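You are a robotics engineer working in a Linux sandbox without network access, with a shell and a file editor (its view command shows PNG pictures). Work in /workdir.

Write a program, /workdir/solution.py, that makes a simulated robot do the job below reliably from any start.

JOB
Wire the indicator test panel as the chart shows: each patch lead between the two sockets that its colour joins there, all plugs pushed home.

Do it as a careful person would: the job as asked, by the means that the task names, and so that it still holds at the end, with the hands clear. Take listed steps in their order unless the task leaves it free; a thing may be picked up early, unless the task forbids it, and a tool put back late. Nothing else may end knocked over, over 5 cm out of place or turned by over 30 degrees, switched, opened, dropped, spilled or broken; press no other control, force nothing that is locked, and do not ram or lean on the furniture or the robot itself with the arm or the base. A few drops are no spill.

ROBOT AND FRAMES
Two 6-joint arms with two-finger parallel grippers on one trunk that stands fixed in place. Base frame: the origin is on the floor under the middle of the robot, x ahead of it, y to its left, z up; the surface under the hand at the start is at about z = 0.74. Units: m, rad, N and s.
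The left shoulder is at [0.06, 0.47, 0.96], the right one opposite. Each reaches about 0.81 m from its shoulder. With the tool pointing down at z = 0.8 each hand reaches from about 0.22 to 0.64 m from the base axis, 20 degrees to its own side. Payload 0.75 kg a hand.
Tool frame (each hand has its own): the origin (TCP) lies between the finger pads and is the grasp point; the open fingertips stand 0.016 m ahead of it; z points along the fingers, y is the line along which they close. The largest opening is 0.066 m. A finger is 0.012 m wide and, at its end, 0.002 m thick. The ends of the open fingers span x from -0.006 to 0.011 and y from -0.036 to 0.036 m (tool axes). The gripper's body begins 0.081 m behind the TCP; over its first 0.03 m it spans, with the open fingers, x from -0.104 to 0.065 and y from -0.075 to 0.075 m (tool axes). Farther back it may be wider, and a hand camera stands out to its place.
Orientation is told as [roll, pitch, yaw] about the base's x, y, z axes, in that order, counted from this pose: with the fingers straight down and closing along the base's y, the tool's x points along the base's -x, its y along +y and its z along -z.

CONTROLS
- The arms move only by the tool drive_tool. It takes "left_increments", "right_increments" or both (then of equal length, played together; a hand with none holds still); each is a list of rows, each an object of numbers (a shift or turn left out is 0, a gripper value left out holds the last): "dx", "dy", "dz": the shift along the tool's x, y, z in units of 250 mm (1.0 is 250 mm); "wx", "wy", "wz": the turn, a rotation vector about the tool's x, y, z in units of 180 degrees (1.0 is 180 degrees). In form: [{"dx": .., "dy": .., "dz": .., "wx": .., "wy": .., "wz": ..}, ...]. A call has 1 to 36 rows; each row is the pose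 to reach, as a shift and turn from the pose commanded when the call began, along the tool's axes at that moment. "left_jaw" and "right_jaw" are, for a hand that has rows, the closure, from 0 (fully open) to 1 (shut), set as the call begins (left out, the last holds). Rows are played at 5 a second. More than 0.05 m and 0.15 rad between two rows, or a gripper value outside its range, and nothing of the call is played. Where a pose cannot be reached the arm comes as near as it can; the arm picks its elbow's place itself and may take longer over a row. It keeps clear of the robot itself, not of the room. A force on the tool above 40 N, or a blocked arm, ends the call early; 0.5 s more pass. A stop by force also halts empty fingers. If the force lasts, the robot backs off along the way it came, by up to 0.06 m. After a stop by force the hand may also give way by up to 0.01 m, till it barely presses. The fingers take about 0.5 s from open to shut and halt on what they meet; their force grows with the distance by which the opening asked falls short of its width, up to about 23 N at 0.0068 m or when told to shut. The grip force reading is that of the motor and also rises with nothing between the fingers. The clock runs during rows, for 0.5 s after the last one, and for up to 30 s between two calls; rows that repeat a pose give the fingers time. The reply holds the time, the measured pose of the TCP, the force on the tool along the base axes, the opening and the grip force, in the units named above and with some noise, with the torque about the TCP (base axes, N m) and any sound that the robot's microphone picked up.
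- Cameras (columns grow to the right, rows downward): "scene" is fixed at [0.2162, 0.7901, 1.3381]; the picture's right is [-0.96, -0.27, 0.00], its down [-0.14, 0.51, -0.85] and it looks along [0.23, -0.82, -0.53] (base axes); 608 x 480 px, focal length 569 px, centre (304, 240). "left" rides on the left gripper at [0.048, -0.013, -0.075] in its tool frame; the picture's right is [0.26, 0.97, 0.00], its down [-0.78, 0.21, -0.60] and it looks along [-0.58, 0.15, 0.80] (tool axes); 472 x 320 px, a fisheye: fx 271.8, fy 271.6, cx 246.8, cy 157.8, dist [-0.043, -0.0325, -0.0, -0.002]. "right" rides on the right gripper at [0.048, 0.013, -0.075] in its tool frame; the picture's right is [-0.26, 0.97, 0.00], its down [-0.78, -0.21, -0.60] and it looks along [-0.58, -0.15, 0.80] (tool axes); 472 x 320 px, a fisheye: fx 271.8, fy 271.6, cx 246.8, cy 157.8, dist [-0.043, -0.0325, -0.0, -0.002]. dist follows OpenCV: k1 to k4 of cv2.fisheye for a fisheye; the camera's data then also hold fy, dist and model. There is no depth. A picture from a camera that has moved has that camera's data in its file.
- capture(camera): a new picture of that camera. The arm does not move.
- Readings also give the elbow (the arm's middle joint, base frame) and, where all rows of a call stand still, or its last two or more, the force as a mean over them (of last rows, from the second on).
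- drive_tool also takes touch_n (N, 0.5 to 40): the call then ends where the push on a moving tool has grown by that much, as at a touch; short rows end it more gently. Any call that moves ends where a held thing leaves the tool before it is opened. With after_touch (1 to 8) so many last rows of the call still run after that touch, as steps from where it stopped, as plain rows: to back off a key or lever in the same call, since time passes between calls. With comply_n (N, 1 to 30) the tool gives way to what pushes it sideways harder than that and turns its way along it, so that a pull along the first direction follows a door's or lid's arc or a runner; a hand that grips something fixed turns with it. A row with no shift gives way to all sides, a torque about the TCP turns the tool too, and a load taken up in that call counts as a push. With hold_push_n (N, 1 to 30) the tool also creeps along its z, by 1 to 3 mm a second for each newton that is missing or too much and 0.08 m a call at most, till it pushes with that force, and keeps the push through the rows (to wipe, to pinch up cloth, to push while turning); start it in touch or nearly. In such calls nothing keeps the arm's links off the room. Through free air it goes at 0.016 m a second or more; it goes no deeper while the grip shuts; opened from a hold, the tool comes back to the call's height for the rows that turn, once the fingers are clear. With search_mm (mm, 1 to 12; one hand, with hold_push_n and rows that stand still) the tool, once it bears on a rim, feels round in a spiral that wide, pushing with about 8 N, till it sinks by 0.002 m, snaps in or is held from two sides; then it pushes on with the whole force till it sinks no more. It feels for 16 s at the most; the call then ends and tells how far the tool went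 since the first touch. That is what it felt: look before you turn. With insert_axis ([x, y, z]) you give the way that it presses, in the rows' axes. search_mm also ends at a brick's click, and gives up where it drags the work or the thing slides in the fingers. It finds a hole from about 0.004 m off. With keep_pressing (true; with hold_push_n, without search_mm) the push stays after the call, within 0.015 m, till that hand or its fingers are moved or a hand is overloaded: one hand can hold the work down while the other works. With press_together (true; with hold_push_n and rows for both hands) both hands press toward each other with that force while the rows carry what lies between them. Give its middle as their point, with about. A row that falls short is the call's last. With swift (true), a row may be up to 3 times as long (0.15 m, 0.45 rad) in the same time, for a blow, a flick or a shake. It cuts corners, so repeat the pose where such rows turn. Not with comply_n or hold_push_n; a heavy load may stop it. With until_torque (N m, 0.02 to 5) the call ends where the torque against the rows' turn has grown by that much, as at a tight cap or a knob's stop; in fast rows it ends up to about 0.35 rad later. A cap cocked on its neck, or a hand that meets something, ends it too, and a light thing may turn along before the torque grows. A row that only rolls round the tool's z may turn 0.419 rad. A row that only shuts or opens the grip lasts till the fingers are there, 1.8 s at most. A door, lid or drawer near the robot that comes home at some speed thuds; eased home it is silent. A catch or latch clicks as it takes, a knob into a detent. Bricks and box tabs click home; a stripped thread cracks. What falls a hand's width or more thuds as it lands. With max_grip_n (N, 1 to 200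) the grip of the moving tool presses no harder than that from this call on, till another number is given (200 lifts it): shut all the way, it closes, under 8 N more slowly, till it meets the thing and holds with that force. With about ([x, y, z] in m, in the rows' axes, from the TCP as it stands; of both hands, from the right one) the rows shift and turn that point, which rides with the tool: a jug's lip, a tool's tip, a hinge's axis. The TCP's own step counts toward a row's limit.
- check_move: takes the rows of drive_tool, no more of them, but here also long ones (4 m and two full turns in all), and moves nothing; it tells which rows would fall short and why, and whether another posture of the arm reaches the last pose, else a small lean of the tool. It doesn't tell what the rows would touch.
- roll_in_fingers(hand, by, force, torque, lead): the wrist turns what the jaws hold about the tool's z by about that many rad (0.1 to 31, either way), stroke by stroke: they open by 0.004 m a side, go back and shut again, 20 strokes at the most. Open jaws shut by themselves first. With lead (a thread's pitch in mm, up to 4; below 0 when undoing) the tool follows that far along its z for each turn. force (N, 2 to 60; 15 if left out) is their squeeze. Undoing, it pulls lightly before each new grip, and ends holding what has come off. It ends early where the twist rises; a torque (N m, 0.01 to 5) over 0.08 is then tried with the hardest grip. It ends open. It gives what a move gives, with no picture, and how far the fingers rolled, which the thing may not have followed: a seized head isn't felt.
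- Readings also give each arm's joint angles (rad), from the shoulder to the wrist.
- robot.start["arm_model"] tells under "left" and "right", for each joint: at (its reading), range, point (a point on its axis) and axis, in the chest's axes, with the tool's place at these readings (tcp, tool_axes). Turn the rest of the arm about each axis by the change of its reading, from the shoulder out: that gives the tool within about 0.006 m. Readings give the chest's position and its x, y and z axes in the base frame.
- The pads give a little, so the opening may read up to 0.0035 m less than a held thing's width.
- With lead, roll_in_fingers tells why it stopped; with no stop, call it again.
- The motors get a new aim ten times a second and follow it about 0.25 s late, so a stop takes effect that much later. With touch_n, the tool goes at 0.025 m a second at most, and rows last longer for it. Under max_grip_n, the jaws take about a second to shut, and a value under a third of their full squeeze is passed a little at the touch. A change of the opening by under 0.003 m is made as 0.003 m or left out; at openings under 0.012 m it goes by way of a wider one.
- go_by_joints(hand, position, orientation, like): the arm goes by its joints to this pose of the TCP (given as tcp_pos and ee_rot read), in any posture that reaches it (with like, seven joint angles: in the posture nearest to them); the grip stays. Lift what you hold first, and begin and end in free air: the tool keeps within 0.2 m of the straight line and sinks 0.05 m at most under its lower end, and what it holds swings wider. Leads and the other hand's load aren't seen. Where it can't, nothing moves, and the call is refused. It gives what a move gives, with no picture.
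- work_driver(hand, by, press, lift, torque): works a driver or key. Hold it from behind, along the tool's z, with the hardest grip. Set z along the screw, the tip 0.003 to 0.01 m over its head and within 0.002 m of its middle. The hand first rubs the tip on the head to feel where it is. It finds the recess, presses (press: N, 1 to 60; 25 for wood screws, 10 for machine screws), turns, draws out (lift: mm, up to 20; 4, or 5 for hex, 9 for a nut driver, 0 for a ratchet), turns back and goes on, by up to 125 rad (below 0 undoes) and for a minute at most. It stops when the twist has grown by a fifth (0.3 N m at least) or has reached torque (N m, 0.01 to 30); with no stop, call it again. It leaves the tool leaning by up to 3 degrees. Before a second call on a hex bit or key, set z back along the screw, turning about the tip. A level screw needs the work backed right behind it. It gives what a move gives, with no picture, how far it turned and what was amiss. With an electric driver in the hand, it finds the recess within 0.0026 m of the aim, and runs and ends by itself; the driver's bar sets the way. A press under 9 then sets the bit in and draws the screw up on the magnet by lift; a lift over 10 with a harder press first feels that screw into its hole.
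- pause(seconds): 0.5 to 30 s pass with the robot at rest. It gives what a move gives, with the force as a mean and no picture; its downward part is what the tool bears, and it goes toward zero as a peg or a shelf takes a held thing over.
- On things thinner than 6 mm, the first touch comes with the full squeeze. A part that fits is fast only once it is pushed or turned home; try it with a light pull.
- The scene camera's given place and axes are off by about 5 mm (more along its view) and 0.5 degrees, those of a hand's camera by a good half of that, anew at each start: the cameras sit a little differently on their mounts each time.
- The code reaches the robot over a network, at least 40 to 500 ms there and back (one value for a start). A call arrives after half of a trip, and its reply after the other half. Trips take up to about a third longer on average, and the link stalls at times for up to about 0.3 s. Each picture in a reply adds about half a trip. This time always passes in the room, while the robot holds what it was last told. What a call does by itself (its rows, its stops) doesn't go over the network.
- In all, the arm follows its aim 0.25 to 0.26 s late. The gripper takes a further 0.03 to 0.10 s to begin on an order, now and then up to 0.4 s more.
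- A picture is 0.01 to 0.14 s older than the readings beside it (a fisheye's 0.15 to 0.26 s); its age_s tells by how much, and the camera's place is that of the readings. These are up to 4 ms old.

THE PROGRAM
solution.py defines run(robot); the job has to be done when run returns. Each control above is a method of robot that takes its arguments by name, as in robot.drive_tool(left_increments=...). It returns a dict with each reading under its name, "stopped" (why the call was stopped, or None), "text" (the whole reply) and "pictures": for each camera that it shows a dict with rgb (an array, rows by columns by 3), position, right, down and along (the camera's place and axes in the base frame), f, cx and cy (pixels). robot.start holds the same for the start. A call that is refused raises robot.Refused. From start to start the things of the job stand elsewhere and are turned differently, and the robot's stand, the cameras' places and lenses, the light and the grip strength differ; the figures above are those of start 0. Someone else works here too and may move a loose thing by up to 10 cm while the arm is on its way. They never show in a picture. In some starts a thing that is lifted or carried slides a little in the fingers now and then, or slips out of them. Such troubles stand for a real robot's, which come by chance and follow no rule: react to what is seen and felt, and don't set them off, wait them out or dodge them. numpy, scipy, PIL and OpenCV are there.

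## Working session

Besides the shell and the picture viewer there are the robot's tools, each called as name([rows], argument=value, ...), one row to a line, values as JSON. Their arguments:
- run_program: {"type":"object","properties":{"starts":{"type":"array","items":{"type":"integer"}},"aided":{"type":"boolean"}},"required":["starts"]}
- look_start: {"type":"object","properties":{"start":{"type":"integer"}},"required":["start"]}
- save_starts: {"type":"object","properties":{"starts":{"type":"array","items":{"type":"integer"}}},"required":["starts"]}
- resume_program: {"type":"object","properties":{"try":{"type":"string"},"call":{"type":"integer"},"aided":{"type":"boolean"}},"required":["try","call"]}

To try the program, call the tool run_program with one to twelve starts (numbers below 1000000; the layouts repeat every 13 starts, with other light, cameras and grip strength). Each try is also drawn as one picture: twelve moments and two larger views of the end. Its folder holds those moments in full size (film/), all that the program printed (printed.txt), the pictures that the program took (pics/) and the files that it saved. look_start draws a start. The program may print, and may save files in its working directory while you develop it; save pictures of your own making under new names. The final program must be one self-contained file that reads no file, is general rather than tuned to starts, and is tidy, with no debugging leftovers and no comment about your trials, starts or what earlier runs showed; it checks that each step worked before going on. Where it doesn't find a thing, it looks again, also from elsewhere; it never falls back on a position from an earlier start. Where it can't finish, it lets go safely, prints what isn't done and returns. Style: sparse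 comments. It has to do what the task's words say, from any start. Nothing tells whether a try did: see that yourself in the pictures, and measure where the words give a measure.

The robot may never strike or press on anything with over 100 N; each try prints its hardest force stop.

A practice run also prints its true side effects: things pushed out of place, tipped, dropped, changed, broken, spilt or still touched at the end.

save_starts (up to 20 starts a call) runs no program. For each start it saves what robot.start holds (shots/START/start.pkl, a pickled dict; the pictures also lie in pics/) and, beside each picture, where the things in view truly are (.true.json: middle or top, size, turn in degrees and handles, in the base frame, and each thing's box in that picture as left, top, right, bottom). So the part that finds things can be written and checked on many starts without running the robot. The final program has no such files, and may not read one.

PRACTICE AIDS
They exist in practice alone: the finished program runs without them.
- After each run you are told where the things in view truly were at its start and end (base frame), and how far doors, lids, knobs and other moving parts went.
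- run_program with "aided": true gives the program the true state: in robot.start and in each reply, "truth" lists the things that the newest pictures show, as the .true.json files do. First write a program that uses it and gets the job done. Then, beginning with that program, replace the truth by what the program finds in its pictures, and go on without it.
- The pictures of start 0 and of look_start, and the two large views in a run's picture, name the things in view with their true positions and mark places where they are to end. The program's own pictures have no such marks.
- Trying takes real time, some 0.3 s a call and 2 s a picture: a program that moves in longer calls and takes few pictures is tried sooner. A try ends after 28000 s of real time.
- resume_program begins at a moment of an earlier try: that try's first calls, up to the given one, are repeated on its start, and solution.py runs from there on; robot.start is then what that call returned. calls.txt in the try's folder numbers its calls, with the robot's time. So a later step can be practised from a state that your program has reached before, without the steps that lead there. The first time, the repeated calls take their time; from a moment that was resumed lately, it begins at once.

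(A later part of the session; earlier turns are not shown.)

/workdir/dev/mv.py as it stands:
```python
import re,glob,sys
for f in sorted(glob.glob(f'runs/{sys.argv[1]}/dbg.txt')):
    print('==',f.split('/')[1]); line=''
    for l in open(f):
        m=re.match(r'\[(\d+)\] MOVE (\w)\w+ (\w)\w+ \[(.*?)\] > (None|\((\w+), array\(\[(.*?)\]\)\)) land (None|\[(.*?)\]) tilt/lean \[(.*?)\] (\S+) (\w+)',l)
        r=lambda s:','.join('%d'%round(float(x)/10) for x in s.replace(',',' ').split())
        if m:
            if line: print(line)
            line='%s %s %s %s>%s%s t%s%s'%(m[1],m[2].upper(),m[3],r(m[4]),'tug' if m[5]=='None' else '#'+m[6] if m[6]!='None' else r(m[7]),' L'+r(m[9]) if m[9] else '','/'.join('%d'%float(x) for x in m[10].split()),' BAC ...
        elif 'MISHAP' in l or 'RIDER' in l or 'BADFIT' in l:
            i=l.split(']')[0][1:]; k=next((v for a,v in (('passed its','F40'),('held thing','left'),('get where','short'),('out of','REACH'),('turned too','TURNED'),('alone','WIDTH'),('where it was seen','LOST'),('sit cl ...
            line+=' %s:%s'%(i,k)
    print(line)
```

```bash
cd /workdir; cat src/60_plan.py src/70_job.py
```

```text
# ---------------------------------------------------------------- the order of the moves

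CORD = 0.40
TILTS = {np.radians(degrees): cost for degrees, cost in ((10, 0.5), (15, 0.1), (20, 0.0), (25, 0.2), (30, 0.6))}
TABLE_LEANS = {np.radians(degrees): cost for degrees, cost in ((0, 0.0), (8, 0.4), (16, 1.2), (25, 3.0))}
SOCKET_LEANS = {np.radians(degrees): cost for degrees, cost in ((0, 0.0), (10, 0.1), (20, 0.3), (30, 0.7))}
MOVE_COST, COVER_COST, CLUTTER_COST, SHADE_COST, LOOP_COST, TWIST_COST = 2.5, 2.8, 4.0, 6.0, 0.6, 0.6

# A move's cost includes the moves that follow it. With a landing place, the lead is hoisted and its other plug is laid there.
Move = collections.namedtuple("Move", "cost start goal hand grip end_grip landing", defaults=[None] * 6)


def cheapest(moves):
    return min(moves, key=lambda move: move.cost, default=Move(np.inf))


def dearer(move, cost, **changes):
    return move._replace(cost=move.cost + cost, **changes)


def easiest_lean(hand, leans, poses):
    """The cost and the lean with which the hand best reaches the poses that the function gives for a lean."""
    best = (np.inf, 0.0)
    for lean, cost in leans.items():
        if cost < best[0]:
            best = min(best, (cost + max(hand.strain(*pose) for pose in poses(-hand.side * lean)), -hand.side * lean))
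    return best


class Place:
    """Where a plug is or could be put: on the table or in a socket."""

    def __init__(self, plug, socket=None, back=0.013, clutter=None, doubt=0.0):
        self.plug, self.socket, self.back, self.clutter, self.doubt = plug, socket, back, clutter or {}, doubt
        self.y, self.known_grips = plug.middle[1], {}

    def grips(self, hand, backward=False):
        """For each tilt, the cost of the best grip here and that grip."""
        if (hand, backward) not in self.known_grips:
            grips = self.known_grips[hand, backward] = {}
            for tilt, tilt_cost in TILTS.items():
                cost, lean = easiest_lean(hand, TABLE_LEANS if self.socket is None else SOCKET_LEANS,
                                          lambda lean: self.poses(Grip(tilt, lean, self.back, backward)))
                if np.isfinite(cost):
                    grips[tilt] = (cost + tilt_cost / 2, Grip(tilt, lean, self.back, backward))
        return self.known_grips[hand, backward]

    def poses(self, grip):
        if self.socket is None:
            return [grip.pose(self.plug), grip.pose(self.plug, 0.06)]
        axes = tool_axes(grip.tilt, 0.0, grip.lean)
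        return [(self.plug.at(-grip.back - gap) - axes @ PAD, axes) for gap in (0.002, 0.05)]

    def taking(self, hands):
        return cheapest(Move(cost, self, None, hand, grip) for hand in hands for cost, grip in self.grips(hand).values())

    def shade(self, sockets):
        """How much plugs in these sockets are in the fingers' way here: 1 where they would be hit."""
        fingers = plane_grid(self.plug.at(-self.back), np.cross(Z, self.plug.axis), self.plug.axis,
                             np.linspace(-0.034, 0.034, 9), np.array([0.01, -0.02]))
        gaps = [np.hypot(np.minimum(fingers[..., 0] + BODY + RELIEF, 0), fingers[..., 1] - socket.y).min() - RADIUS for socket in sockets]
        return np.clip((0.022 - min(gaps, default=1)) / 0.018, 0, 1) ** 2


class Socket(Place):
    """A socket with what is known of the plug in it; gap is None while there is none."""

    def __init__(self, number, colour):
        super().__init__(Plug(colour, socket_place(number), X), number)
        self.gap, self.force, self.extra_presses = None, 8.0, 0


class Lead:
    """A lead with its two sockets and the places where its loose plugs were seen."""

    def __init__(self, colour, sockets):
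        self.colour, self.sockets, self.loose = colour, [s for s in sockets if s.plug.colour == colour], []
        self.relays = []
        t = np.linspace(0, 1, 50)[:, None]
        one, other = (socket.plug.at(-BODY - RELIEF) for socket in self.sockets)
        loops = (one + (other - one) * t ** 2 * (3 - 2 * t) - 4 * t * (1 - t) * depth * X for depth in np.arange(0.02, 0.3, 0.005))
        self.loop = next(loop for loop in loops if np.linalg.norm(np.diff(loop, axis=0), axis=1).sum() > CORD)[:, :2]

    @property
    def plugged(self):
        return [socket for socket in self.sockets if socket.gap is not None]

    def hinders(self, place, wired_by_then):
        """The cost of taking another lead's plug, with this one as it was seen, or as it will lie once it is wired."""
        sockets = self.sockets if wired_by_then else self.plugged
        cost = SHADE_COST * place.shade(sockets)
        if len(sockets) == 2 and self.sockets[0].y > place.y > self.sockets[1].y:
            cost += LOOP_COST
        if not wired_by_then:
            return cost + CLUTTER_COST * place.clutter.get(self.colour, 0.0)
        along = np.array([place.plug.at(ahead)[:2] for ahead in (0.005, -0.01, -0.025)])
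        return cost + COVER_COST * np.exp(-(np.linalg.norm(self.loop[:, None] - along, axis=2).min() / 0.022) ** 2)


def hindrance(place, leads, before=()):
    return place.doubt + sum(lead.hinders(place, lead in before) for lead in leads if lead.colour != place.plug.colour)


def best_order(leads, hands):
    """The leads with loose plugs, in the order in which they lie least in each other's way."""
    @functools.lru_cache(None)
    def cost(lead, before):
        return min(hindrance(place, leads, before) + min(place.taking(hands).cost, 2 * MOVE_COST) for place in lead.loose)

    return min(itertools.permutations(lead for lead in leads if lead.loose),
               key=lambda order: sum(cost(lead, frozenset(order[:index])) for index, lead in enumerate(order)))


class Route:
    """Seeks the moves that bring a lead's plugs into their sockets, by way of clear spots where one hand can't do it."""

    def __init__(self, lead, hands, spots):
        self.lead, self.hands, self.spots = lead, hands, spots
        for name in ("carry", "landing_cost", "last_plug", "first_plug"):
            setattr(self, name, functools.lru_cache(None)(getattr(self, name)))

    def carry(self, hand, start, goal, backward=False):
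        ends = goal.grips(hand, backward)
        again = sum(0.7 + 2 * goal.plug.near(spot, 0.03) for spot in self.lead.relays if goal.socket is None)
        return cheapest(Move(MOVE_COST + cost + ends[tilt][0] + goal.doubt + again + backward, start, goal, hand, grip, ends[tilt][1])
                        for tilt, (cost, grip) in start.grips(hand, backward).items() if tilt in ends)

    def relays(self, start):
        """Plain moves to a spot; a plug that points away from the panel may be gripped from its front and turned."""
        return [self.carry(hand, start, spot, backward) for hand in self.hands for spot in self.spots
                for backward in (False, True)[:1 + (abs(start.plug.yaw) > 1.2)] if spot is not start]

    def other(self, socket):
        return self.lead.sockets[socket is self.lead.sockets[0]]

    def last_plug(self, start, plugged, relays):
        moves = [self.carry(hand, start, self.other(plugged)) for hand in self.hands]
        if relays:
            moves += [dearer(move, self.last_plug(move.goal, plugged, relays - 1).cost) for move in self.relays(start)
                      if move.goal and np.linalg.norm(move.goal.plug.front - plugged.plug.front) < 0.8 * CORD]
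        return cheapest(moves)

    def landing_cost(self, hand, spot):
        lever = PAD - HOOK * tool_axes(np.radians(20)).T @ X
        return spot.doubt + nose_up(hand, touchdown(spot.plug) + (HANG + 0.025) * Z, lever)[0]

    def hoists(self, move, side, relays):
        """The move with each landing place; side tells on which side of the held plug the other one lay."""
        goal = move.goal
        for spot in self.spots:
            apart = spot.y - goal.y
            if goal.socket is None:
                width, rest = abs(apart), min(self.first_plug(place, 0, relays - 1).cost for place in (goal, spot))
            else:
                width, rest = apart * np.sign(self.other(goal).y - goal.y), self.last_plug(spot, goal, 1).cost
            bow = 4 * np.clip((0.085 - width) / 0.05, 0, 1.5) ** 2 + 25 * max(0.0, abs(apart) - 0.2) + TWIST_COST * (apart * side < 0)
            yield dearer(move, self.landing_cost(move.hand, spot) + bow + rest, landing=spot)

    def first_plug(self, start, side, relays):
        carries = [self.carry(hand, start, goal) for hand in self.hands for goal in self.lead.sockets + self.spots * (relays > 0)]
        moves = [hoisted for move in carries if move.goal for hoisted in self.hoists(move, side, relays)]
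        if relays:
            moves += [dearer(move, self.first_plug(move.goal, 0, relays - 1).cost) for move in self.relays(start)
                      if move.goal and move.grip.backward]
        return cheapest(moves)

    def next_move(self, start):
        if self.lead.plugged:
            return self.last_plug(start, self.lead.plugged[0], 2)
        return self.first_plug(start, np.sign(sum(place.y - start.y for place in self.lead.loose)), 2)


# ---------------------------------------------------------------- the job

TABLE_Z = 0.74
# Places over the table from which it is searched, each with the hand's tilt: the usual ones, and more for a close search.
SURVEY = [(-0.19, y, 0.17, -8) for y in (0.27, 0.16, 0.05, -0.06, -0.17, -0.28)]
CLOSE_SURVEY = [(x, y, z, tilt) for y in (0.38, 0.3, 0.21, 0.11, 0.0, -0.11, -0.22, -0.31, -0.38)
                for x, z, tilt in ((-0.11, 0.13, -10), (-0.24, 0.15, -25))]
GRIP_BACKS = {0.009: 0.12, 0.013: 0.0, 0.017: 0.04, 0.021: 0.15}
MOST_MOVES = 36


def lies_on_table(plug):
    x, y, _ = plug.middle
    return -0.305 < x < -0.004 and abs(y) < 0.42 and (plug.at(PIN)[0] < 0.004 or abs(y) > PANEL_HALF)


class Job:
    def __init__(self, robot):
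        self.robot, self.snapped = robot, set()
        self.hands = [Hand(robot, name, self.snapped) for name in ("left", "right")]
        self.set_origin(np.array([0.53, 0.0, TABLE_Z]))
        self.sockets, self.leads, self.spots, self.failures, self.begun = [], [], [], [], None

    def set_origin(self, origin):
        self.origin = origin
        for hand in self.hands:
            hand.origin = origin
            hand.seen_at = hand.pose()

    def park(self, hand):
        hand.jump(np.array([0.27, 0.34 * hand.side, 0.9]) - self.origin, tool_axes(0.0))

    def withdraw(self, hand):
        """Opens the fingers, takes them up out of any loop, and parks the hand."""
        for attempt in range(3):
            with noting_mishaps():
                if hand.width < STRADDLE - 0.004:
                    hand.grip(STRADDLE)
                place, axes = hand.pose()
                if attempt:
                    hand.move(nose_up(hand, np.array([-0.08, place[1], 0.17]), np.zeros(3), 30)[1] or (place, axes), step=0.015)
                elif place[2] < 0.1:
                    clear = place + 0.035 * unit(Z - axes[2, 1] * axes[:, 1]) - 0.006 * X * (place[0] > -0.04)
                    hand.move((clear, axes), (np.array([min(clear[0], -0.07), clear[1], max(clear[2], 0.12)]), axes), step=0.015, rest=0)
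                self.park(hand)
                return

    @staticmethod
    def lookout(hand, x, y, z, tilt):
        """The pose for a picture from this place; None if it is out of reach."""
        def pose(lean):
            return np.array([x, y, z]), tool_axes(np.radians(tilt), 0.0, lean)

        cost, lean = easiest_lean(hand, TABLE_LEANS, lambda lean: [pose(lean)])
        return pose(lean) if np.isfinite(cost) else None

    def look_from(self, hand, x, y, z, tilt):
        pose = self.lookout(hand, x, y, z, tilt) or (np.array([x, y, z]), tool_axes(np.radians(tilt)))
        hand.move(pose, step=0.04, width=hand.OPENING)
        return hand.look()

    def scene(self):
        view = View(self.robot.capture(camera="scene")["pictures"]["scene"])
        return view.placed(view.position - self.origin, view.axes)

    def overviews(self):
        """Views of the panel from afar, for as long as more are asked for."""
        for _ in range(3):
            yield self.scene()
        for hand, y in itertools.product(self.hands, (0.15, 0.05)):
            hand.move((np.array([0.3, y * hand.side, 0.98]) - self.origin, tool_axes(0.5)), step=0.04)
            view = hand.in_room(hand.picture())
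            self.park(hand)
            yield view

    def find_panel(self):
        """Sets the origin, and gives the view that showed the panel."""
        for view in self.overviews():
            fit = locate_by_face(view, np.zeros(3), variances(0.1, 0.2, 0.01, 0.005, 0.005, 0.1), (0.09, 0.2, 0.02, 0))
            if fit:
                self.set_origin(self.origin - fit.x[:3] * [1, 1, 0])
                plog('origin', self.origin * 1000, int(fit.inliers.sum()), fit.share, np.degrees(fit.x[3:6]))  #DBG
                return view.placed(view.position + fit.x[:3], view.axes)
        raise Mishap("the panel wasn't found")

    def chart_views(self, first):
        yield first
        yield self.scene()
        for hand, (x, z, tilt) in itertools.product(self.hands, ((-0.15, 0.27, 70), (-0.2, 0.24, 60))):
            view = self.look_from(hand, x, 0.14 * hand.side - self.origin[1], z, tilt)
            self.park(hand)
            yield view

    def find_wiring(self, first):
        colours = next(filter(None, map(read_chart, self.chart_views(first))), None)
        if colours is None:
            raise Mishap("the chart couldn't be read")
        self.sockets = [Socket(number, colour) for number, colour in enumerate(colours)]
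        self.leads = [Lead(colour, self.sockets) for colour in COLOURS]

    def calibrate(self, hand):
        """Finds the hand camera's true mount, and the arm's errors."""
        views = []
        for y, tilt in ((0.3, 10), (0.18, -12)):
            hand.move((np.array([-0.22, y * hand.side - self.origin[1], 0.2]), tool_axes(np.radians(tilt))), step=0.04, rest=1)
            views.append(hand.picture())
        position, share = fit_mount(views[0], np.max([view.rgb.mean(axis=2) for view in views], axis=0), hand.width)
        plog('mount', (position - hand.mount[0]) * 1000, share)  #DBG
        hand.mount = (position, hand.mount[1])
        y = 0.15 * hand.side - self.origin[1]
        self.look_from(hand, -0.22, y, 0.17, 15)
        self.look_from(hand, -0.14, y, 0.1, 15)
        self.park(hand)

    def survey(self, stations):
        tables = []
        for hand in self.hands:
            own = [s for s in stations if (s[1] + self.origin[1] > 0) == (hand.side > 0) and self.lookout(hand, *s)]
            tables += [TableView(self.look_from(hand, *station)) for station in sorted(own, key=lambda s: -s[1] * hand.side)]
            self.park(hand)
        return tables

    def failures_at(self, plug):
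        return [back for other, back in self.failures if other.colour == plug.colour and other.near(plug, 0.02)]

    def lying_plugs(self, tables, colour, count):
        """The places of the most clearly seen plugs of a colour."""
        fits = [(fit, table) for table in tables for fit in table.plugs(colour)
                if fit.inliers.sum() >= 30 and fit.share > 0.55 and lies_on_table(fit.plug)]
        fits.sort(key=lambda f: 60 * np.linalg.norm(f[0].plug.middle - f[1].view.position) - f[0].inliers.sum())
        places = []
        for fit, table in fits:
            if len(places) < count and not any(fit.plug.near(place.plug, 0.016) for place in places):
                failed = self.failures_at(fit.plug)
                back = min(GRIP_BACKS, key=lambda b: GRIP_BACKS[b] + 0.2 * failed.count(b) + sum(table.clutter(fit.plug, b).values()))
                clutter = table.clutter(fit.plug, back)
                doubt = 1.5 * len(failed) + 2.0 * (fit.inliers.sum() < 41) + CLUTTER_COST * clutter[colour]
                places.append(Place(fit.plug, None, back, clutter, doubt))
                plog('seen', colour, fit.plug.at(-0.012)[:2] * 1000, round(np.degrees(fit.plug.yaw)), int(fit.inliers.sum()), back, {c[0]: round(v, 2) for c, v in places[-1].clutter.items() if v > 0.03}, tstr(fit.plug))  #DBG
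        return places

    def find_loose_plugs(self, tables):
        """Tells whether at least one was found of each lead that isn't wired yet."""
        unwired = [lead for lead in self.leads if len(lead.plugged) < 2]
        for lead in self.leads:
            lead.loose = self.lying_plugs(tables, lead.colour, 2 - len(lead.plugged)) if lead in unwired else []
        return all(lead.loose for lead in unwired)

    def free_spots(self, tables, colour):
        """The clearest place for a plug of this colour in each strip of the table."""
        taken = cv2.blur(cv2.dilate(np.clip(2 * merged_clutter(tables, colour) - 0.7, 0, 1), np.ones((37, 17))), (27, 21))
        grid = plane_grid(LYING_Z * Z, -Y, -X, np.arange(-0.27, 0.271, 0.005), np.arange(0.1, 0.191, 0.015)).reshape(-1, 3)
        x, y, _ = (grid + self.origin).T
        costs = CLUTTER_COST * cv2.remap(taken, table_cells(grid - 0.006 * X)[None], None, cv2.INTER_LINEAR)[0] + 6 * np.abs(x - 0.4)
        strips = np.round(np.sign(y) * np.abs(y / 0.03) ** 0.75)
        best = [np.where(strips == strip, costs, np.inf).argmin() for strip in np.unique(strips)]
        return [Place(Plug(colour, grid[index] + BODY / 2 * X, X), doubt=costs[index]) for index in best]

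    def next_move(self, closely):
        """The lead to work on and its next move, or None; a move with no goal is a tug at the cord."""
        tables = self.survey(SURVEY)
        if not self.find_loose_plugs(tables) or closely:
            tables += self.survey(CLOSE_SURVEY)
            self.find_loose_plugs(tables)
        plugged = [socket for lead in self.leads for socket in lead.plugged]
        for lead in sorted(best_order(self.leads, self.hands), key=lambda lead: not (lead.plugged or lead is self.begun)):
            self.spots = self.free_spots(tables, lead.colour)
            route = Route(lead, self.hands, self.spots)
            move = cheapest(dearer(route.next_move(place), hindrance(place, self.leads)) for place in lead.loose)
            start = move.start or min(lead.loose, key=lambda place: place.doubt)
            plog('PLAN', ''.join(l.colour[0] for l in best_order(self.leads, self.hands)), lead.colour, move.cost, [round(float(hindrance(p, self.leads)), 1) for p in lead.loose], ' '.join('%s%.1f' % ((s.plug.middle[:2] * 100).round().astype(int), s.doubt) for s in self.spots))  #DBG
            if not move.goal or start.shade(plugged) == 1 or len(self.failures_at(start.plug)) % 3 == 2:
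                tugging = Place(start.plug, back=CORD_BACK).taking(self.hands)
                move = tugging if tugging.start or start.shade(plugged) == 1 else move
            if move.start:
                note_plan(tables, self.leads, self.spots, move)  #DBG
                return lead, move
        return None

    @staticmethod
    def seating(hand, socket):
        return easiest_lean(hand, SOCKET_LEANS, lambda lean: [seat_pose(socket.socket, lean, gap) for gap in (0.0, 0.025)])

    def is_home(self, socket):
        """A plug is home if it is seen flush with the panel, or nearly so after it was heard to snap in."""
        slack = 0.001 + 0.0004 * min(socket.extra_presses, 2) if socket.socket in self.snapped else 0.0005
        return socket.gap is not None and socket.gap < slack

    def seat(self, hand, socket):
        """With the hand at the socket: presses its plug till it is home. Tells whether a plug was seen there."""
        number, (cost, lean) = socket.socket, self.seating(hand, socket)
        best_hand = cost < min(self.seating(other, socket)[0] for other in self.hands) + 0.5
        for presses in range(4):
            gap = gap_at_socket(hand.look(), socket.plug.colour, number)
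            if gap is None:
                return False
            socket.gap = gap
            if gap > 0.0024:
                self.snapped.discard(number)
            if self.is_home(socket) or presses == 3 or not best_hand:
                return True
            socket.extra_presses += number in self.snapped
            socket.force = min(press_home(hand, number, lean, gap, socket.force), 20)

    def inspect_socket(self, hand, socket):
        number, lean = socket.socket, self.seating(hand, socket)[1]
        hand.move(seat_pose(number, lean, 0.03, 0.06), step=0.03, width=WIDE)
        hand.look()
        for behind, above in ((0.0, 0.03), (0.012, 0.02), (0.0, 0.045)):
            hand.move(seat_pose(number, lean, behind, above), step=0.015)
            if self.seat(hand, socket):
                break
        else:
            socket.gap = None
            self.snapped.discard(number)
        hand.move(seat_pose(number, lean, 0.005, 0.04), step=0.015, rest=0)

    def inspect(self, sockets):
        """Goes from socket to socket, and seats the plugs that aren't home."""
        for hand in self.hands:
            own = [s for s in sockets if hand is min(self.hands, key=lambda h: self.seating(h, s)[0])]
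            for socket in own:
                for _ in range(3):
                    with noting_mishaps():
                        self.inspect_socket(hand, socket)
                        break
                    self.withdraw(hand)
            if own:
                self.withdraw(hand)

    def lay_aside(self, held):
        """Lays a plug down where it was taken, or else on a clear spot nearby, from where it can be taken afresh."""
        hand, grip, plug = held.hand, held.grip, held.now()
        ways = sorted(((spot.doubt + 12 * abs(spot.y - plug.front[1]) + cost, spot.plug, end_grip) for spot in self.spots
                       for tilt, (cost, end_grip) in spot.grips(hand, grip.backward).items() if tilt == grip.tilt), key=lambda w: w[0])
        for _, spot, end_grip in [(0, held.lay, grip)] * (2 if held.lay else 0) + ways[:3]:
            with noting_mishaps():
                (place, axes), plug = hand.pose(), held.now()
                if plug.middle[2] < 0.033:
                    hand.move(grip.pose(plug, 0.001), step=0.006)
                else:
                    hand.move((place - max(0.0, plug.front[0] + 0.06) * X, axes), step=0.008, rest=0)
                    put_down(held, spot, end_grip)
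                return

    def carry(self, lead, move, held):
        goal, grip = move.goal, held.grip
        lift(held)
        if move.landing or held.ridden:
            rear_up(held)
        if move.landing:
            hoist(held, move.landing.plug)
            held.lay = None
            lay_out(held, move.landing.plug, goal.plug)
        if goal.socket is None:
            lead.relays.append(goal.plug)
            put_down(held, goal.plug, Grip(grip.tilt, move.end_grip.lean, grip.back, grip.backward))
        else:
            self.snapped.discard(goal.socket)
            goal.gap = max(PIN - plug_in(held, goal.socket, move.end_grip.lean), 0.003)

    def carry_out(self, lead, move):
        _, start, goal, hand, grip, _, _ = move
        plog('MOVE', hand.name, start.plug.colour, start.plug.middle[:2] * 1000, '>', goal and (goal.socket, goal.plug.middle[:2] * 1000), 'land', move.landing and move.landing.plug.middle[:2] * 1000, 'tilt/lean', np.degrees([grip.tilt, grip.lean, move.end_grip.lean if goal else 0]), grip.back, grip.backward)  #DBG
        held, self.begun = None, None
        with noting_mishaps():
            if goal:
                held = take(hand, start.plug, grip, shallow=len(self.failures_at(start.plug)) % 2 == 1)
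                self.carry(lead, move, held)
            else:
                tug(hand, start.plug, grip)
            self.begun = lead
            if goal in self.sockets:
                self.seat(hand, goal)
        if not self.begun:
            self.failures.append((start.plug, grip.back))
            if held and held.is_held():
                self.lay_aside(held)
        self.withdraw(hand)
        if held and goal in self.sockets and not self.is_home(goal):
            self.inspect([goal])

    def undone(self):
        return [socket for socket in self.sockets if not self.is_home(socket)]

    def wire(self):
        stalls = 0
        for _ in range(MOST_MOVES):
            with noting_mishaps():
                move = any(s.gap is None for s in self.sockets) and self.next_move(closely=stalls > 0)
                if move:
                    stalls = 0
                    self.carry_out(*move)
                    continue
                self.inspect(self.sockets)
                stalls += 1
                if not self.undone() or stalls == 4:
                    return
                continue
            for hand in self.hands:
                self.withdraw(hand)

    def run(self):
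        for hand in self.hands:
            self.park(hand)
        overview = self.find_panel()
        for hand in self.hands:
            self.calibrate(hand)
        self.find_wiring(overview)
        self.wire()
        plog('END', [s.socket for s in self.undone()], {s.socket: s.gap and round(s.gap * 1000, 1) for s in self.sockets}, self.snapped)  #DBG
        with noting_mishaps(): note_plan(self.survey(SURVEY), [], [], None)  #DBG


def run(robot):
    job = Job(robot)
    try:
        job.run()
    except Mishap as mishap:
        for hand in job.hands:
            job.withdraw(hand)
        print(f"Not done: no lead is wired, since {mishap}.")
        return
    for socket in job.undone():
        state = "isn't in" if socket.gap is None else "isn't seen to be home in"
        print(f"Not done: the {socket.plug.colour} plug {state} {SOCKET_NAMES[socket.socket]}.")
    if not job.undone():
        print("All four leads are wired as the chart shows, and all plugs are home.")
```

```bash
cd /workdir; cat src/40_arm.py src/35_table.py
```

```text
# ---------------------------------------------------------------- the arms

class Mishap(Exception):
    """A step didn't go as planned."""


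@contextlib.contextmanager
def noting_mishaps():
    """Ends a step that goes wrong, so that the work can go on after it."""
    try:
        yield
    except Mishap as mishap:
        print(f"Setback: {mishap}.")
        plog('MISHAP', mishap)  #DBG


HAND_CORNERS = np.array([[x, side * y, z] for side in (1, -1) for x, y, z in (
    (-0.002, 0.013, 0.016), (0.008, 0.013, 0.017), (-0.01, 0.02, -0.007), (-0.02, 0.03, -0.033), (-0.029, 0.04, -0.058),
    (0.027, 0.04, -0.057), (-0.104, 0.03, -0.081), (-0.08, 0.03, -0.081), (-0.055, 0.03, -0.081), (-0.03, 0.075, -0.081),
    (0.03, 0.075, -0.081), (0.07, 0.03, -0.07))])


def touches_panel(place, axes):
    """Whether the hand comes too close to the panel or to the fittings on its top."""
    x, y, z = (place + HAND_CORNERS @ axes.T).T
    return bool(np.any((np.abs(y) < PANEL_HALF + 0.02) & (((x > -0.001) & (z < 0.088)) | ((x > 0.02) & (z < 0.118)))))


def between(start, end, longest, widest):
    """Evenly spaced poses that lead from one pose to another."""
    shift, rotation = end[0] - start[0], turn_between(start[1], end[1])
    count = int(np.ceil(max(np.linalg.norm(shift) / longest, np.linalg.norm(rotation) / widest, 1)))
    return [(start[0] + share * shift, turn(share * rotation) @ start[1]) for share in np.arange(1, count + 1) / count]


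class Linkage:
    """An arm's kinematics in the base frame, as its motors read them."""

    def __init__(self, model, chest):
        self.joints = joints = [i for i, axis in enumerate(model["axis"]) if np.any(axis)]
        self.home = np.array(model["at"])[joints]
        self.limits = np.array(model["range"])[joints]
        self.points = np.array(model["point"])[joints] + chest
        self.axes = unit(np.array(model["axis"])[joints])
        self.tcp = np.array(model["tcp"]) + chest
        u, _, vt = np.linalg.svd(np.array(model["tool_axes"]).T)
        self.tool = u @ vt
        upper, fore = self.points[[2, 4]] - self.points[[1, 2]]
        self.straight_elbow = self.home[2] - np.arccos(unit(upper) @ unit(fore))
        self.arm_length = np.linalg.norm(upper) + np.linalg.norm(fore)
        self.hand_length = np.linalg.norm(self.tcp - self.points[4])

    def forward(self, angles):
        """The tool's place, its axes and the Jacobian."""
        rotation, shift, axes, points = np.eye(3), np.zeros(3), [], []
        for step, axis, point in zip(turn(self.axes * (angles - self.home)[:, None]), self.axes, self.points):
            axes.append(rotation @ axis)
            points.append(rotation @ point + shift)
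            shift = shift + rotation @ (point - step @ point)
            rotation = rotation @ step
        place = rotation @ self.tcp + shift
        return place, rotation @ self.tool, np.vstack([np.cross(axes, place - np.array(points)).T, np.array(axes).T])

    def solve(self, place, axes, angles):
        """Joint angles for a pose, near the given ones, and what is left of the way."""
        for _ in range(40):
            at, rotation, jacobian = self.forward(angles)
            miss = np.r_[place - at, turn_between(rotation, axes)]
            if np.abs(miss).max() < 1e-6:
                break
            step = np.linalg.solve(jacobian.T @ jacobian + 1e-5 * np.eye(6), jacobian.T @ miss)
            angles = angles + step / max(1.0, np.abs(step).max() / 0.4)
        return angles, np.abs(miss).max()


class Friction:
    """How far each joint stays behind its command: a band whose middle and half width are learnt."""

    HALVES = np.array([0.0015, 0.018, 0.004, 0.0015, 0.002, 0.001])
    NOISE = np.array([0.001, 0.0012, 0.0018, 0.003, 0.003, 0.004])

    def __init__(self):
        self.band = np.column_stack([[0.0, 0.018, 0.003, 0.0, 0.0, 0.0], self.HALVES])
        self.cov = np.array([variances(0.006, 0.2 * half) for half in self.HALVES])

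    def lag(self, directions):
        return self.band[:, 0] - directions * self.band[:, 1]

    def loosen(self, amount):
        self.cov[:, 0, 0] += amount ** 2
        self.cov[:, 1, 1] += (35 * amount * self.HALVES) ** 2
        self.cov[1, 0, 1] = self.cov[1, 1, 0] = self.cov[1, 0, 1] + 0.5 * amount ** 2

    def learn(self, directions, lags):
        """Lags far from the expected ones count for little, as the arm may have been held back."""
        for joint in np.flatnonzero(directions):
            row = np.array([1.0, -directions[joint]])
            surprise = lags[joint] - row @ self.band[joint]
            gain = self.cov[joint] @ row / max(row @ self.cov[joint] @ row + self.NOISE[joint] ** 2, (surprise / 3) ** 2)
            self.band[joint] += gain * surprise
            self.cov[joint] -= np.outer(gain, row @ self.cov[joint])
        self.band[:, 1] = np.clip(self.band[:, 1], 0.4 * self.HALVES, 1.6 * self.HALVES)


class Hand:
    """One arm with its gripper and camera. Poses given and returned are true ones, in the panel's frame."""

    OPENING = 0.066
    STIFFNESS = np.array([230.0, 130.0, 350.0, 65.0, 90.0, 20.0])
    REST = np.array([0.002, 0.002, 0.002, 0.008, 0.008, 0.008])

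    def __init__(self, robot, name, snapped):
        self.robot, self.name, self.snapped = robot, name, snapped
        self.side = 1 if name == "left" else -1
        self.linkage = Linkage(robot.start["arm_model"][name], np.array(robot.start["chest position"]))
        self.angles = self.linkage.home
        self.read(robot.start)
        place, axes = self.linkage.forward(self.angles)[:2]
        self.command = (place, axes)
        view = View(robot.start["pictures"][name])
        self.given_mount = (axes.T @ (view.position - place), axes.T @ view.axes)
        self.mount = self.given_mount
        self.friction, self.directions, self.was_stopped = Friction(), np.ones(6), False
        self.origin, self.to_panel = np.zeros(3), np.eye(3)
        # Errors of the readings: shift of the base (3), joint offsets (6), sag under gravity (6), the rest (6).
        self.errors = np.zeros(21)
        self.errors_cov = variances([0.015] * 3, [0.03, 0.02, 0.03, 0.06, 0.06, 0.06], [1e-4, 0.05, 0.05, 0.1, 0.15, 0.02],
                                    self.REST)
        self.seen_at = self.pose()

    def read(self, reply):
        self.width = reply[self.name + "_width"]
        self.force = np.array(reply[self.name + "_wrist_force"])  #DBG
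        axes = Rotation.from_euler("xyz", reply[self.name + "_ee_rot"]).as_matrix() @ FINGERS_DOWN
        guess = np.array(reply[self.name + "_joint angles"])[self.linkage.joints]
        self.angles = self.linkage.solve(np.array(reply[self.name + "_tcp_pos"]), axes, guess)[0]

    def listen(self, reply):
        """Notes the socket at which a plug was heard to snap in."""
        if "snap" in str(reply.get("heard")):
            self.snapped.add(int(np.abs(SOCKET_Y - self.pose()[0][1]).argmin()))
        return reply

    def _levers(self, angles):
        _, axes, jacobian = self.linkage.forward(angles)
        return -(jacobian[:3].T + np.cross(jacobian[3:].T, -0.12 * axes[:, 2]))[:, 2]

    def _bend(self, angles):
        return self.errors[3:9] + self.errors[9:15] * self._levers(angles)

    def pose(self, angles=None):
        angles = self.angles if angles is None else angles
        place, axes, _ = self.linkage.forward(angles + self._bend(angles))
        return (self.to_panel @ (place - self.origin) + self.errors[:3] + self.errors[15:18],
                turn(self.errors[18:]) @ self.to_panel @ axes)

    def angles_for(self, place, axes, near):
        """The readings at which the tool truly has this pose, and what is left of the way."""
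        place = self.to_panel.T @ (place - self.errors[:3] - self.errors[15:18]) + self.origin
        bent, miss = self.linkage.solve(place, self.to_panel.T @ turn(-self.errors[18:]) @ axes, near + self._bend(near))
        return bent - self._bend(bent - self._bend(bent)), miss

    def posture(self, place, axes):
        """The readings for a pose, with the elbow up and the wrist bent downward; None if there are none."""
        offset = self.origin + place - self.linkage.points[1]
        if np.linalg.norm(offset - self.linkage.hand_length * axes[:, 2]) > self.linkage.arm_length + 0.04:
            return None
        swing = -np.arctan2(offset[1], offset[0])
        spin = wrap(swing + np.arctan2(-axes[0, 1], axes[1, 1]))
        angles, miss = self.angles_for(place, axes, np.array([swing, -0.6, 1.7, 0.0, 0.9, spin]))
        angles[5] = wrap(angles[5])
        return angles if miss < 1e-4 else None

    def strain(self, place, axes):
        """How hard a pose is for the arm: 0 if easy, infinite if out of reach or too close to the panel."""
        angles = None if touches_panel(place, axes) else self.posture(place, axes)
        if angles is None:
            return np.inf
        room = np.minimum(angles - self.linkage.limits[:, 0], self.linkage.limits[:, 1] - angles).min()
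        margins, elbow = np.array([room - 0.1, angles[4] - 0.2]), angles[2] - self.linkage.straight_elbow
        if margins.min() < 0 or elbow < 0.3:
            return np.inf
        return float((np.clip(1 - margins / [0.2, 0.3], 0, 1) ** 2).sum() + 1 / np.sin(min(elbow, np.pi / 2)) - 1)

    def picture(self):
        """A picture placed in the tool frame."""
        view = View(self.listen(self.robot.capture(camera=self.name))["pictures"][self.name])
        axes = view.axes @ self.given_mount[1].T
        self.angles = self.linkage.solve(view.position - axes @ self.given_mount[0], axes, self.angles)[0]
        return view.placed(*self.mount)

    def in_room(self, view):
        place, axes = self.pose()
        return view.placed(place + axes @ self.mount[0], axes @ self.mount[1])

    def locate(self, view):
        """Learns the arm's errors from the panel's face in the view; tells whether it was found."""
        place, axes = self.pose()
        way = np.linalg.norm(place - self.seen_at[0]) + 0.2 * np.linalg.norm(turn_between(self.seen_at[1], axes))
        kept = np.r_[np.ones(15), np.full(6, np.exp(-0.04 - way / 0.25))]
        self.errors = self.errors * kept
        self.errors_cov = self.errors_cov * np.outer(kept, kept) + np.diag(np.r_[np.zeros(15), self.REST ** 2] * (1 - kept ** 2))
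        jacobian = np.kron(np.eye(2), self.to_panel) @ self.linkage.forward(self.angles + self._bend(self.angles))[2]
        effect = np.hstack([np.eye(6)[:, :3], jacobian, jacobian * self._levers(self.angles), np.eye(6)])
        self.cov = effect @ self.errors_cov @ effect.T
        spread = np.sqrt(np.diag(self.cov))
        span = np.clip(3 * (spread[:3] + 0.25 * spread[3:].max()), 0.012, 0.06)
        fit = locate_by_face(self.in_room(view), self.pose()[0], self.cov, np.r_[span, min(0.16, 3 * spread[5])])
        found = fit is not None and fit.surprise < 7
        if found:
            gain = self.errors_cov @ effect.T @ np.linalg.inv(self.cov)
            self.errors = self.errors + gain @ fit.x[:6]
            self.errors_cov = self.errors_cov - gain @ (self.cov - fit.cov[:6, :6]) @ gain.T
            self.cov = fit.cov[:6, :6]
        self.seen_at, self.face_fit = self.pose(), fit
        return found

    def look(self):
        """A picture placed in the panel's frame, with the fingers masked."""
        view = self.picture()
        view.clear[finger_mask(view, self.width)] = 0
        before = self.pose()  #DBG
        self.located = self.locate(view)
        note_view(self, self.in_room(view), before)  #DBG
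        return self.in_room(view)

    def drive(self, commands, width=None):
        """Plays commanded poses of the base frame; raises Mishap where the robot stops."""
        poses = [self.command]
        for pose in commands:
            poses += between(poses[-1], pose, 0.045, 0.14)
        for start in range(1, len(poses), 36):
            (place, axes), batch = self.command, poses[start:start + 36]
            order = {self.name + "_increments": [
                dict(zip(("dx", "dy", "dz", "wx", "wy", "wz"),
                         np.r_[axes.T @ (p - place) / 0.25, axes.T @ turn_between(axes, a) / np.pi].tolist()))
                for p, a in batch]}
            if width is not None:
                order[self.name + "_jaw"] = float(np.clip(1 - width / self.OPENING, 0, 1))
            try:
                reply = self.robot.drive_tool(**order)
            except self.robot.Refused as refusal:
                raise Mishap(f"a move of the {self.name} arm was refused: {refusal}") from refusal
            self._follow(reply, batch[-1])

    def _follow(self, reply, command):
        self.read(reply)
        self.listen(reply)
        self.command = command
        if reply["stopped"]:
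            self.command = self.linkage.forward(self.angles - self.friction.lag(0))[:2]
            self.friction.loosen(0.01)
            self.was_stopped = True
            raise Mishap(f"the {self.name} arm {reply['stopped'].split(';')[0]}")

    def grip(self, width):
        self.drive([self.command] * 3, width)

    def jump(self, place, axes):
        """Goes through free air by the joints, after which the command is known exactly."""
        friction = Friction() if self.was_stopped else self.friction
        angles = self.posture(place, axes) - friction.lag(0)
        goal = self.linkage.forward(angles)[:2]
        like = np.zeros(7)
        like[self.linkage.joints] = angles
        orientation = Rotation.from_matrix(goal[1] @ FINGERS_DOWN).as_euler("xyz")
        try:
            reply = self.robot.go_by_joints(hand=self.name, position=goal[0].tolist(), orientation=orientation.tolist(),
                                            like=like.tolist())
        except self.robot.Refused:
            self.move((place, axes))
        else:
            self.friction, self.was_stopped = friction, False
            self._follow(reply, goal)

    def _path(self, poses, step):
        """Joint angles along straight lines; on the way the wrist turns as the joints would have it."""
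        place, path = self.pose()[0], [self.angles]
        for goal, axes in poses:
            first, last = path[-1], self.posture(goal, axes)
            if last is None:
                raise Mishap(f"a place is out of the {self.name} arm's reach")
            count = int(np.ceil(max(np.linalg.norm(goal - place) / step, np.abs(last - first).max() / 0.12, 1)))
            for share in np.arange(1, count) / count:
                angles = first + share * (last - first)
                path.append(self.angles_for(place + share * (goal - place), self.pose(angles)[1], angles)[0])
            path.append(last)
            place = goal
        return path

    def _load(self, angles, push):
        """By how much the soft joints have to be led for the tool to give a push."""
        return self.linkage.forward(angles)[2][:3].T @ self.to_panel.T @ push / self.STIFFNESS

    def rock(self, pose, push, sway):
        """Pushes while swaying along the panel's face, which frees a pin from a rim or from jamming."""
        angles = self._path([pose], 1.0)[-1]
        t = np.arange(20)
        sway = sway * np.minimum(1, np.minimum(t + 1, t[::-1]) / 3)
        pushes = push + np.outer(sway * np.sin(t * 2 * np.pi / 6.5), Y) + np.outer(1.2 * sway * np.sin(t * 2 * np.pi / 10), Z)
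        lag = self.friction.lag(0.3 * self.directions)
        self.drive([self.linkage.forward(angles + self._load(angles, each) - lag)[:2] for each in pushes])

    def move(self, *poses, step=0.03, rest=2, width=None, push=None, slack=0.03):
        """Goes through the poses, leading each joint by its friction and by the push that the hand is to give."""
        path = self._path(poses, step)
        load = 0.0 if push is None else self._load(path[-1], push)
        stuck_at, commands = path[0], []
        for before, angles in zip(path, path[1:]):
            reverses = (stuck_at - angles) * self.directions > 1.5 * Friction.NOISE
            reverses &= push is None
            self.directions = np.where(reverses, -self.directions, self.directions)
            stuck_at = np.where((angles - stuck_at) * self.directions > 0, angles, stuck_at)
            lead = load - self.friction.lag(self.directions)
            commands += [self.linkage.forward(q + lead)[:2] for q in ((before, angles) if reverses[1] else (angles,))]
        self.drive(commands + commands[-1:] * rest, width)
        plog('  go', self.name[0], poses[-1][0] * 1000, 'err', (self.pose()[0] - poses[-1][0]) * 1000, np.degrees(turn_between(poses[-1][1], self.pose()[1])), 'F', self.force, 'w', self.width)  #DBG
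        if np.linalg.norm(self.pose()[0] - poses[-1][0]) > slack:
            raise Mishap(f"the {self.name} arm didn't get where it was sent")
        if push is None and rest:
            self.friction.loosen(0.001 + 0.01 * np.abs(path[-1] - path[0]).max())
            lags = self.angles - self.linkage.solve(*self.command, self.angles)[0]
            went = (path[-1] - path[0]) * self.directions > 0
            self.friction.learn(self.directions * (went | (len(poses) > 1) | (len(path) > 4)), lags)


# ---------------------------------------------------------------- the table

TABLE_CELL = 0.0015
TABLE = plane_grid(LYING_Z * Z, -Y, -X, np.arange(-0.5, 0.5, TABLE_CELL), np.arange(0.004, 0.4, TABLE_CELL))


def table_cells(points):
    offset = (TABLE[0, 0] - points) / TABLE_CELL
    return offset[..., [1, 0]].astype(np.float32)


def plug_template(yaw):
    span = TABLE_CELL * np.arange(-24, 25)
    offsets = plane_grid(np.zeros(3), -Y, -X, span, span)
    ahead, aside = offsets @ heading(yaw) - BODY / 2, np.abs(offsets @ heading(yaw + np.pi / 2))
    body = (ahead < 0) & (ahead > -BODY) & (aside < 0.0052)
    relief = (ahead <= -BODY) & (ahead > -0.047) & (aside < 0.0025)
    around = (ahead < 0.014) & (ahead > -0.047) & (aside < 0.013) & \
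        ((aside > 0.0085) | (ahead > 0.005) | ((ahead < -BODY - 0.004) & (aside > 0.0055)))
    template = (body | relief) / (body | relief).sum() - around / around.sum()
    return cv2.GaussianBlur(template.astype(np.float32), (0, 0), 0.6)


TEMPLATE_YAWS = np.linspace(-np.pi, np.pi, 32, endpoint=False)
TEMPLATES = [plug_template(yaw) for yaw in TEMPLATE_YAWS]


class TableView:
    """A view laid onto the table: how much each place has of each lead's colour."""

    def __init__(self, view):
        self.view = view
        image, seen = view.rectify(TABLE)
        rays = TABLE - view.position
        self.range = np.linalg.norm(rays, axis=2)
        self.seen = seen & (self.range < 0.42) & (-rays[..., 2] > 0.4 * self.range)
        image = image.astype(np.float32) + 4
        wood = self.seen & (image[..., 0] > 1.1 * image[..., 2]) & (image[..., 1] > 50)
        image /= np.median(image[wood], axis=0) if wood.any() else 255
        bright = image[..., :2].max(axis=2)
        ground = np.clip(cv2.blur(cv2.morphologyEx(bright, cv2.MORPH_CLOSE, disc(10)), (7, 7)), 0.45, 1.1)
        shares = {**hues(image), "black": 0.95 - bright / ground}
        self.colours = {name: np.clip((share - 0.12) / 0.3, 0, 1) * self.seen for name, share in shares.items()}
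        self.colours["black"] *= 1 - np.maximum(self.colours["red"], self.colours["green"])

    def plugs(self, colour):
        """Fits of the plugs of this colour that lie in view."""
        amount = self.colours[colour].astype(np.float32)
        padded = np.pad(amount, 30)
        fits = []
        for column, row in peaks(cv2.GaussianBlur(amount, (0, 0), 3.5), 0.42, 7)[:12]:
            scores = np.array([cv2.matchTemplate(padded[row:row + 61, column:column + 61], t, cv2.TM_CCORR) for t in TEMPLATES])
            index, down, across = np.unravel_index(scores.argmax(), scores.shape)
            if scores.max() < 0.35:
                continue
            middle = TABLE[row, column] - TABLE_CELL * np.array([down - 6, across - 6, 0])
            axis = heading(TEMPLATE_YAWS[index])
            fit = max((fit_plug(self.view, Plug(colour, middle + way * axis * BODY / 2, way * axis), (0.004, 0.003, 0.001, 0.12, 0.03),
                                reaches=(5, 3, 2, 1.5)) for way in (1, -1)), key=lambda f: f.inliers.sum())
            fit.score = scores.max()
            if not any(fit.plug.near(other.plug, 0.009) for other in fits):
                fits.append(fit)
        return fits

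    def clutter(self, plug, back):
        """For each colour, how much of it lies where the fingers would take the plug, or close by."""
        side = np.cross(Z, plug.axis)
        aside, ahead = np.arange(-0.028, 0.0281, 0.001), np.arange(-0.025, 0.0151, 0.001)
        cells = table_cells(plane_grid(plug.at(-back), side, plug.axis, aside, ahead))
        ray = self.view.position - plug.middle
        beside = np.abs(aside) > RADIUS * np.hypot(1, ray @ side / ray[2]) + 0.0025
        amounts = {}
        for colour, amount in self.colours.items():
            other = colour != plug.colour
            patch = np.clip(2.5 * cv2.remap(amount.astype(np.float32), cells, None, cv2.INTER_LINEAR) - 0.9, 0, 1) * (beside | other)
            at_fingers = patch[np.abs(ahead) < 0.0095][:, np.abs(aside) < 0.0155]
            amounts[colour] = float(at_fingers.max(axis=1).mean() + 0.3 * other * patch.max(axis=1).mean())
        return amounts


def merged_clutter(tables, but):
    """Where a lead other than that of one colour lies, each place from the nearest view; 1 where nothing was seen."""
    nearest = np.argmin([np.where(t.seen, t.range, np.inf) for t in tables], axis=0)
    taken = np.array([np.where(t.seen, np.max([t.colours[c] for c in COLOURS if c != but], axis=0), 1) for t in tables], np.float32)
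    return np.take_along_axis(taken, nearest[None], axis=0)[0]
```

```bash
cd /workdir; ls runs | tail -20; cat dev/rng.py; python3 dev/mv.py '016_*69*' | cut -c1-220
```

```text
014_start47
014_start48
014_start49
014_start51
015_start54
015_start58
015_start59
015_start62
016_start66
016_start67
016_start68
016_start69
016_start70
016_start71
016_start72
016_start73
016_start74
016_start75
016_start76
016_start77
import sys,re
run=sys.argv[1]; a,b=int(sys.argv[2]),int(sys.argv[3]); pat=sys.argv[4] if len(sys.argv)>4 else '.'
n=0
for l in open(f'/workdir/runs/{run}/dbg.txt'):
    m=re.match(r'\[(\d+)\]',l)
    if m and a<=int(m.group(1))<=b and re.search(pat,l) and n<60:
        n+=1; print(re.sub(r' +',' ',l.rstrip()).replace('[ ','[').replace(' (the readings are from after the stop); the commanded pose is now the measured one','')[:150])
== 016_start69
35 L y -11,-14>#1 L-19,5 t20/-8/0
128 L y -17,4>#4 t15/0/-10 174:left
213 R g -12,-6>#7 L-14,-16 t20/16/0
295 R g -12,-16>#5 t25/0/20
369 L b -10,23>#3 L-19,-10 t15/0/0
463 R b -16,-9>#6 t15/8/10 479:TURNED
512 R b -16,-10>#6 t20/16/10 521:WIDTH
538 L b -16,-10>tug t20/0/0
569 R b -9,-10>#6 t15/16/10 578:LOST
594 R b -9,-10>#6 t15/16/10 603:WIDTH
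620 L b -9,-9>tug t20/0/0
651 L b -14,-10>tug t20/0/0
682 L b -8,-10>tug t20/0/0
713 R b -14,-10>#6 t20/16/10 722:WIDTH
739 L b -14,-10>tug t20/0/0
770 L b -8,-10>tug t20/0/0
801 R b -14,-11>#6 t20/16/10 810:WIDTH
827 L b -13,-10>tug t20/0/0
896 R b -7,-11>#6 t15/16/10 908:rider 910:rider 912:rider 912:UNCLEAR
945 R b -7,-11>#6 t20/16/10 954:WIDTH
971 L b -7,-11>tug t20/0/0
1002 L b -13,-10>tug t20/0/0
1033 L b -6,-10>tug t20/0/0
1064 R b -11,-10>#6 t20/8/10 1076:rider 1078:rider 1080:rider 1080:UNCLEAR
```

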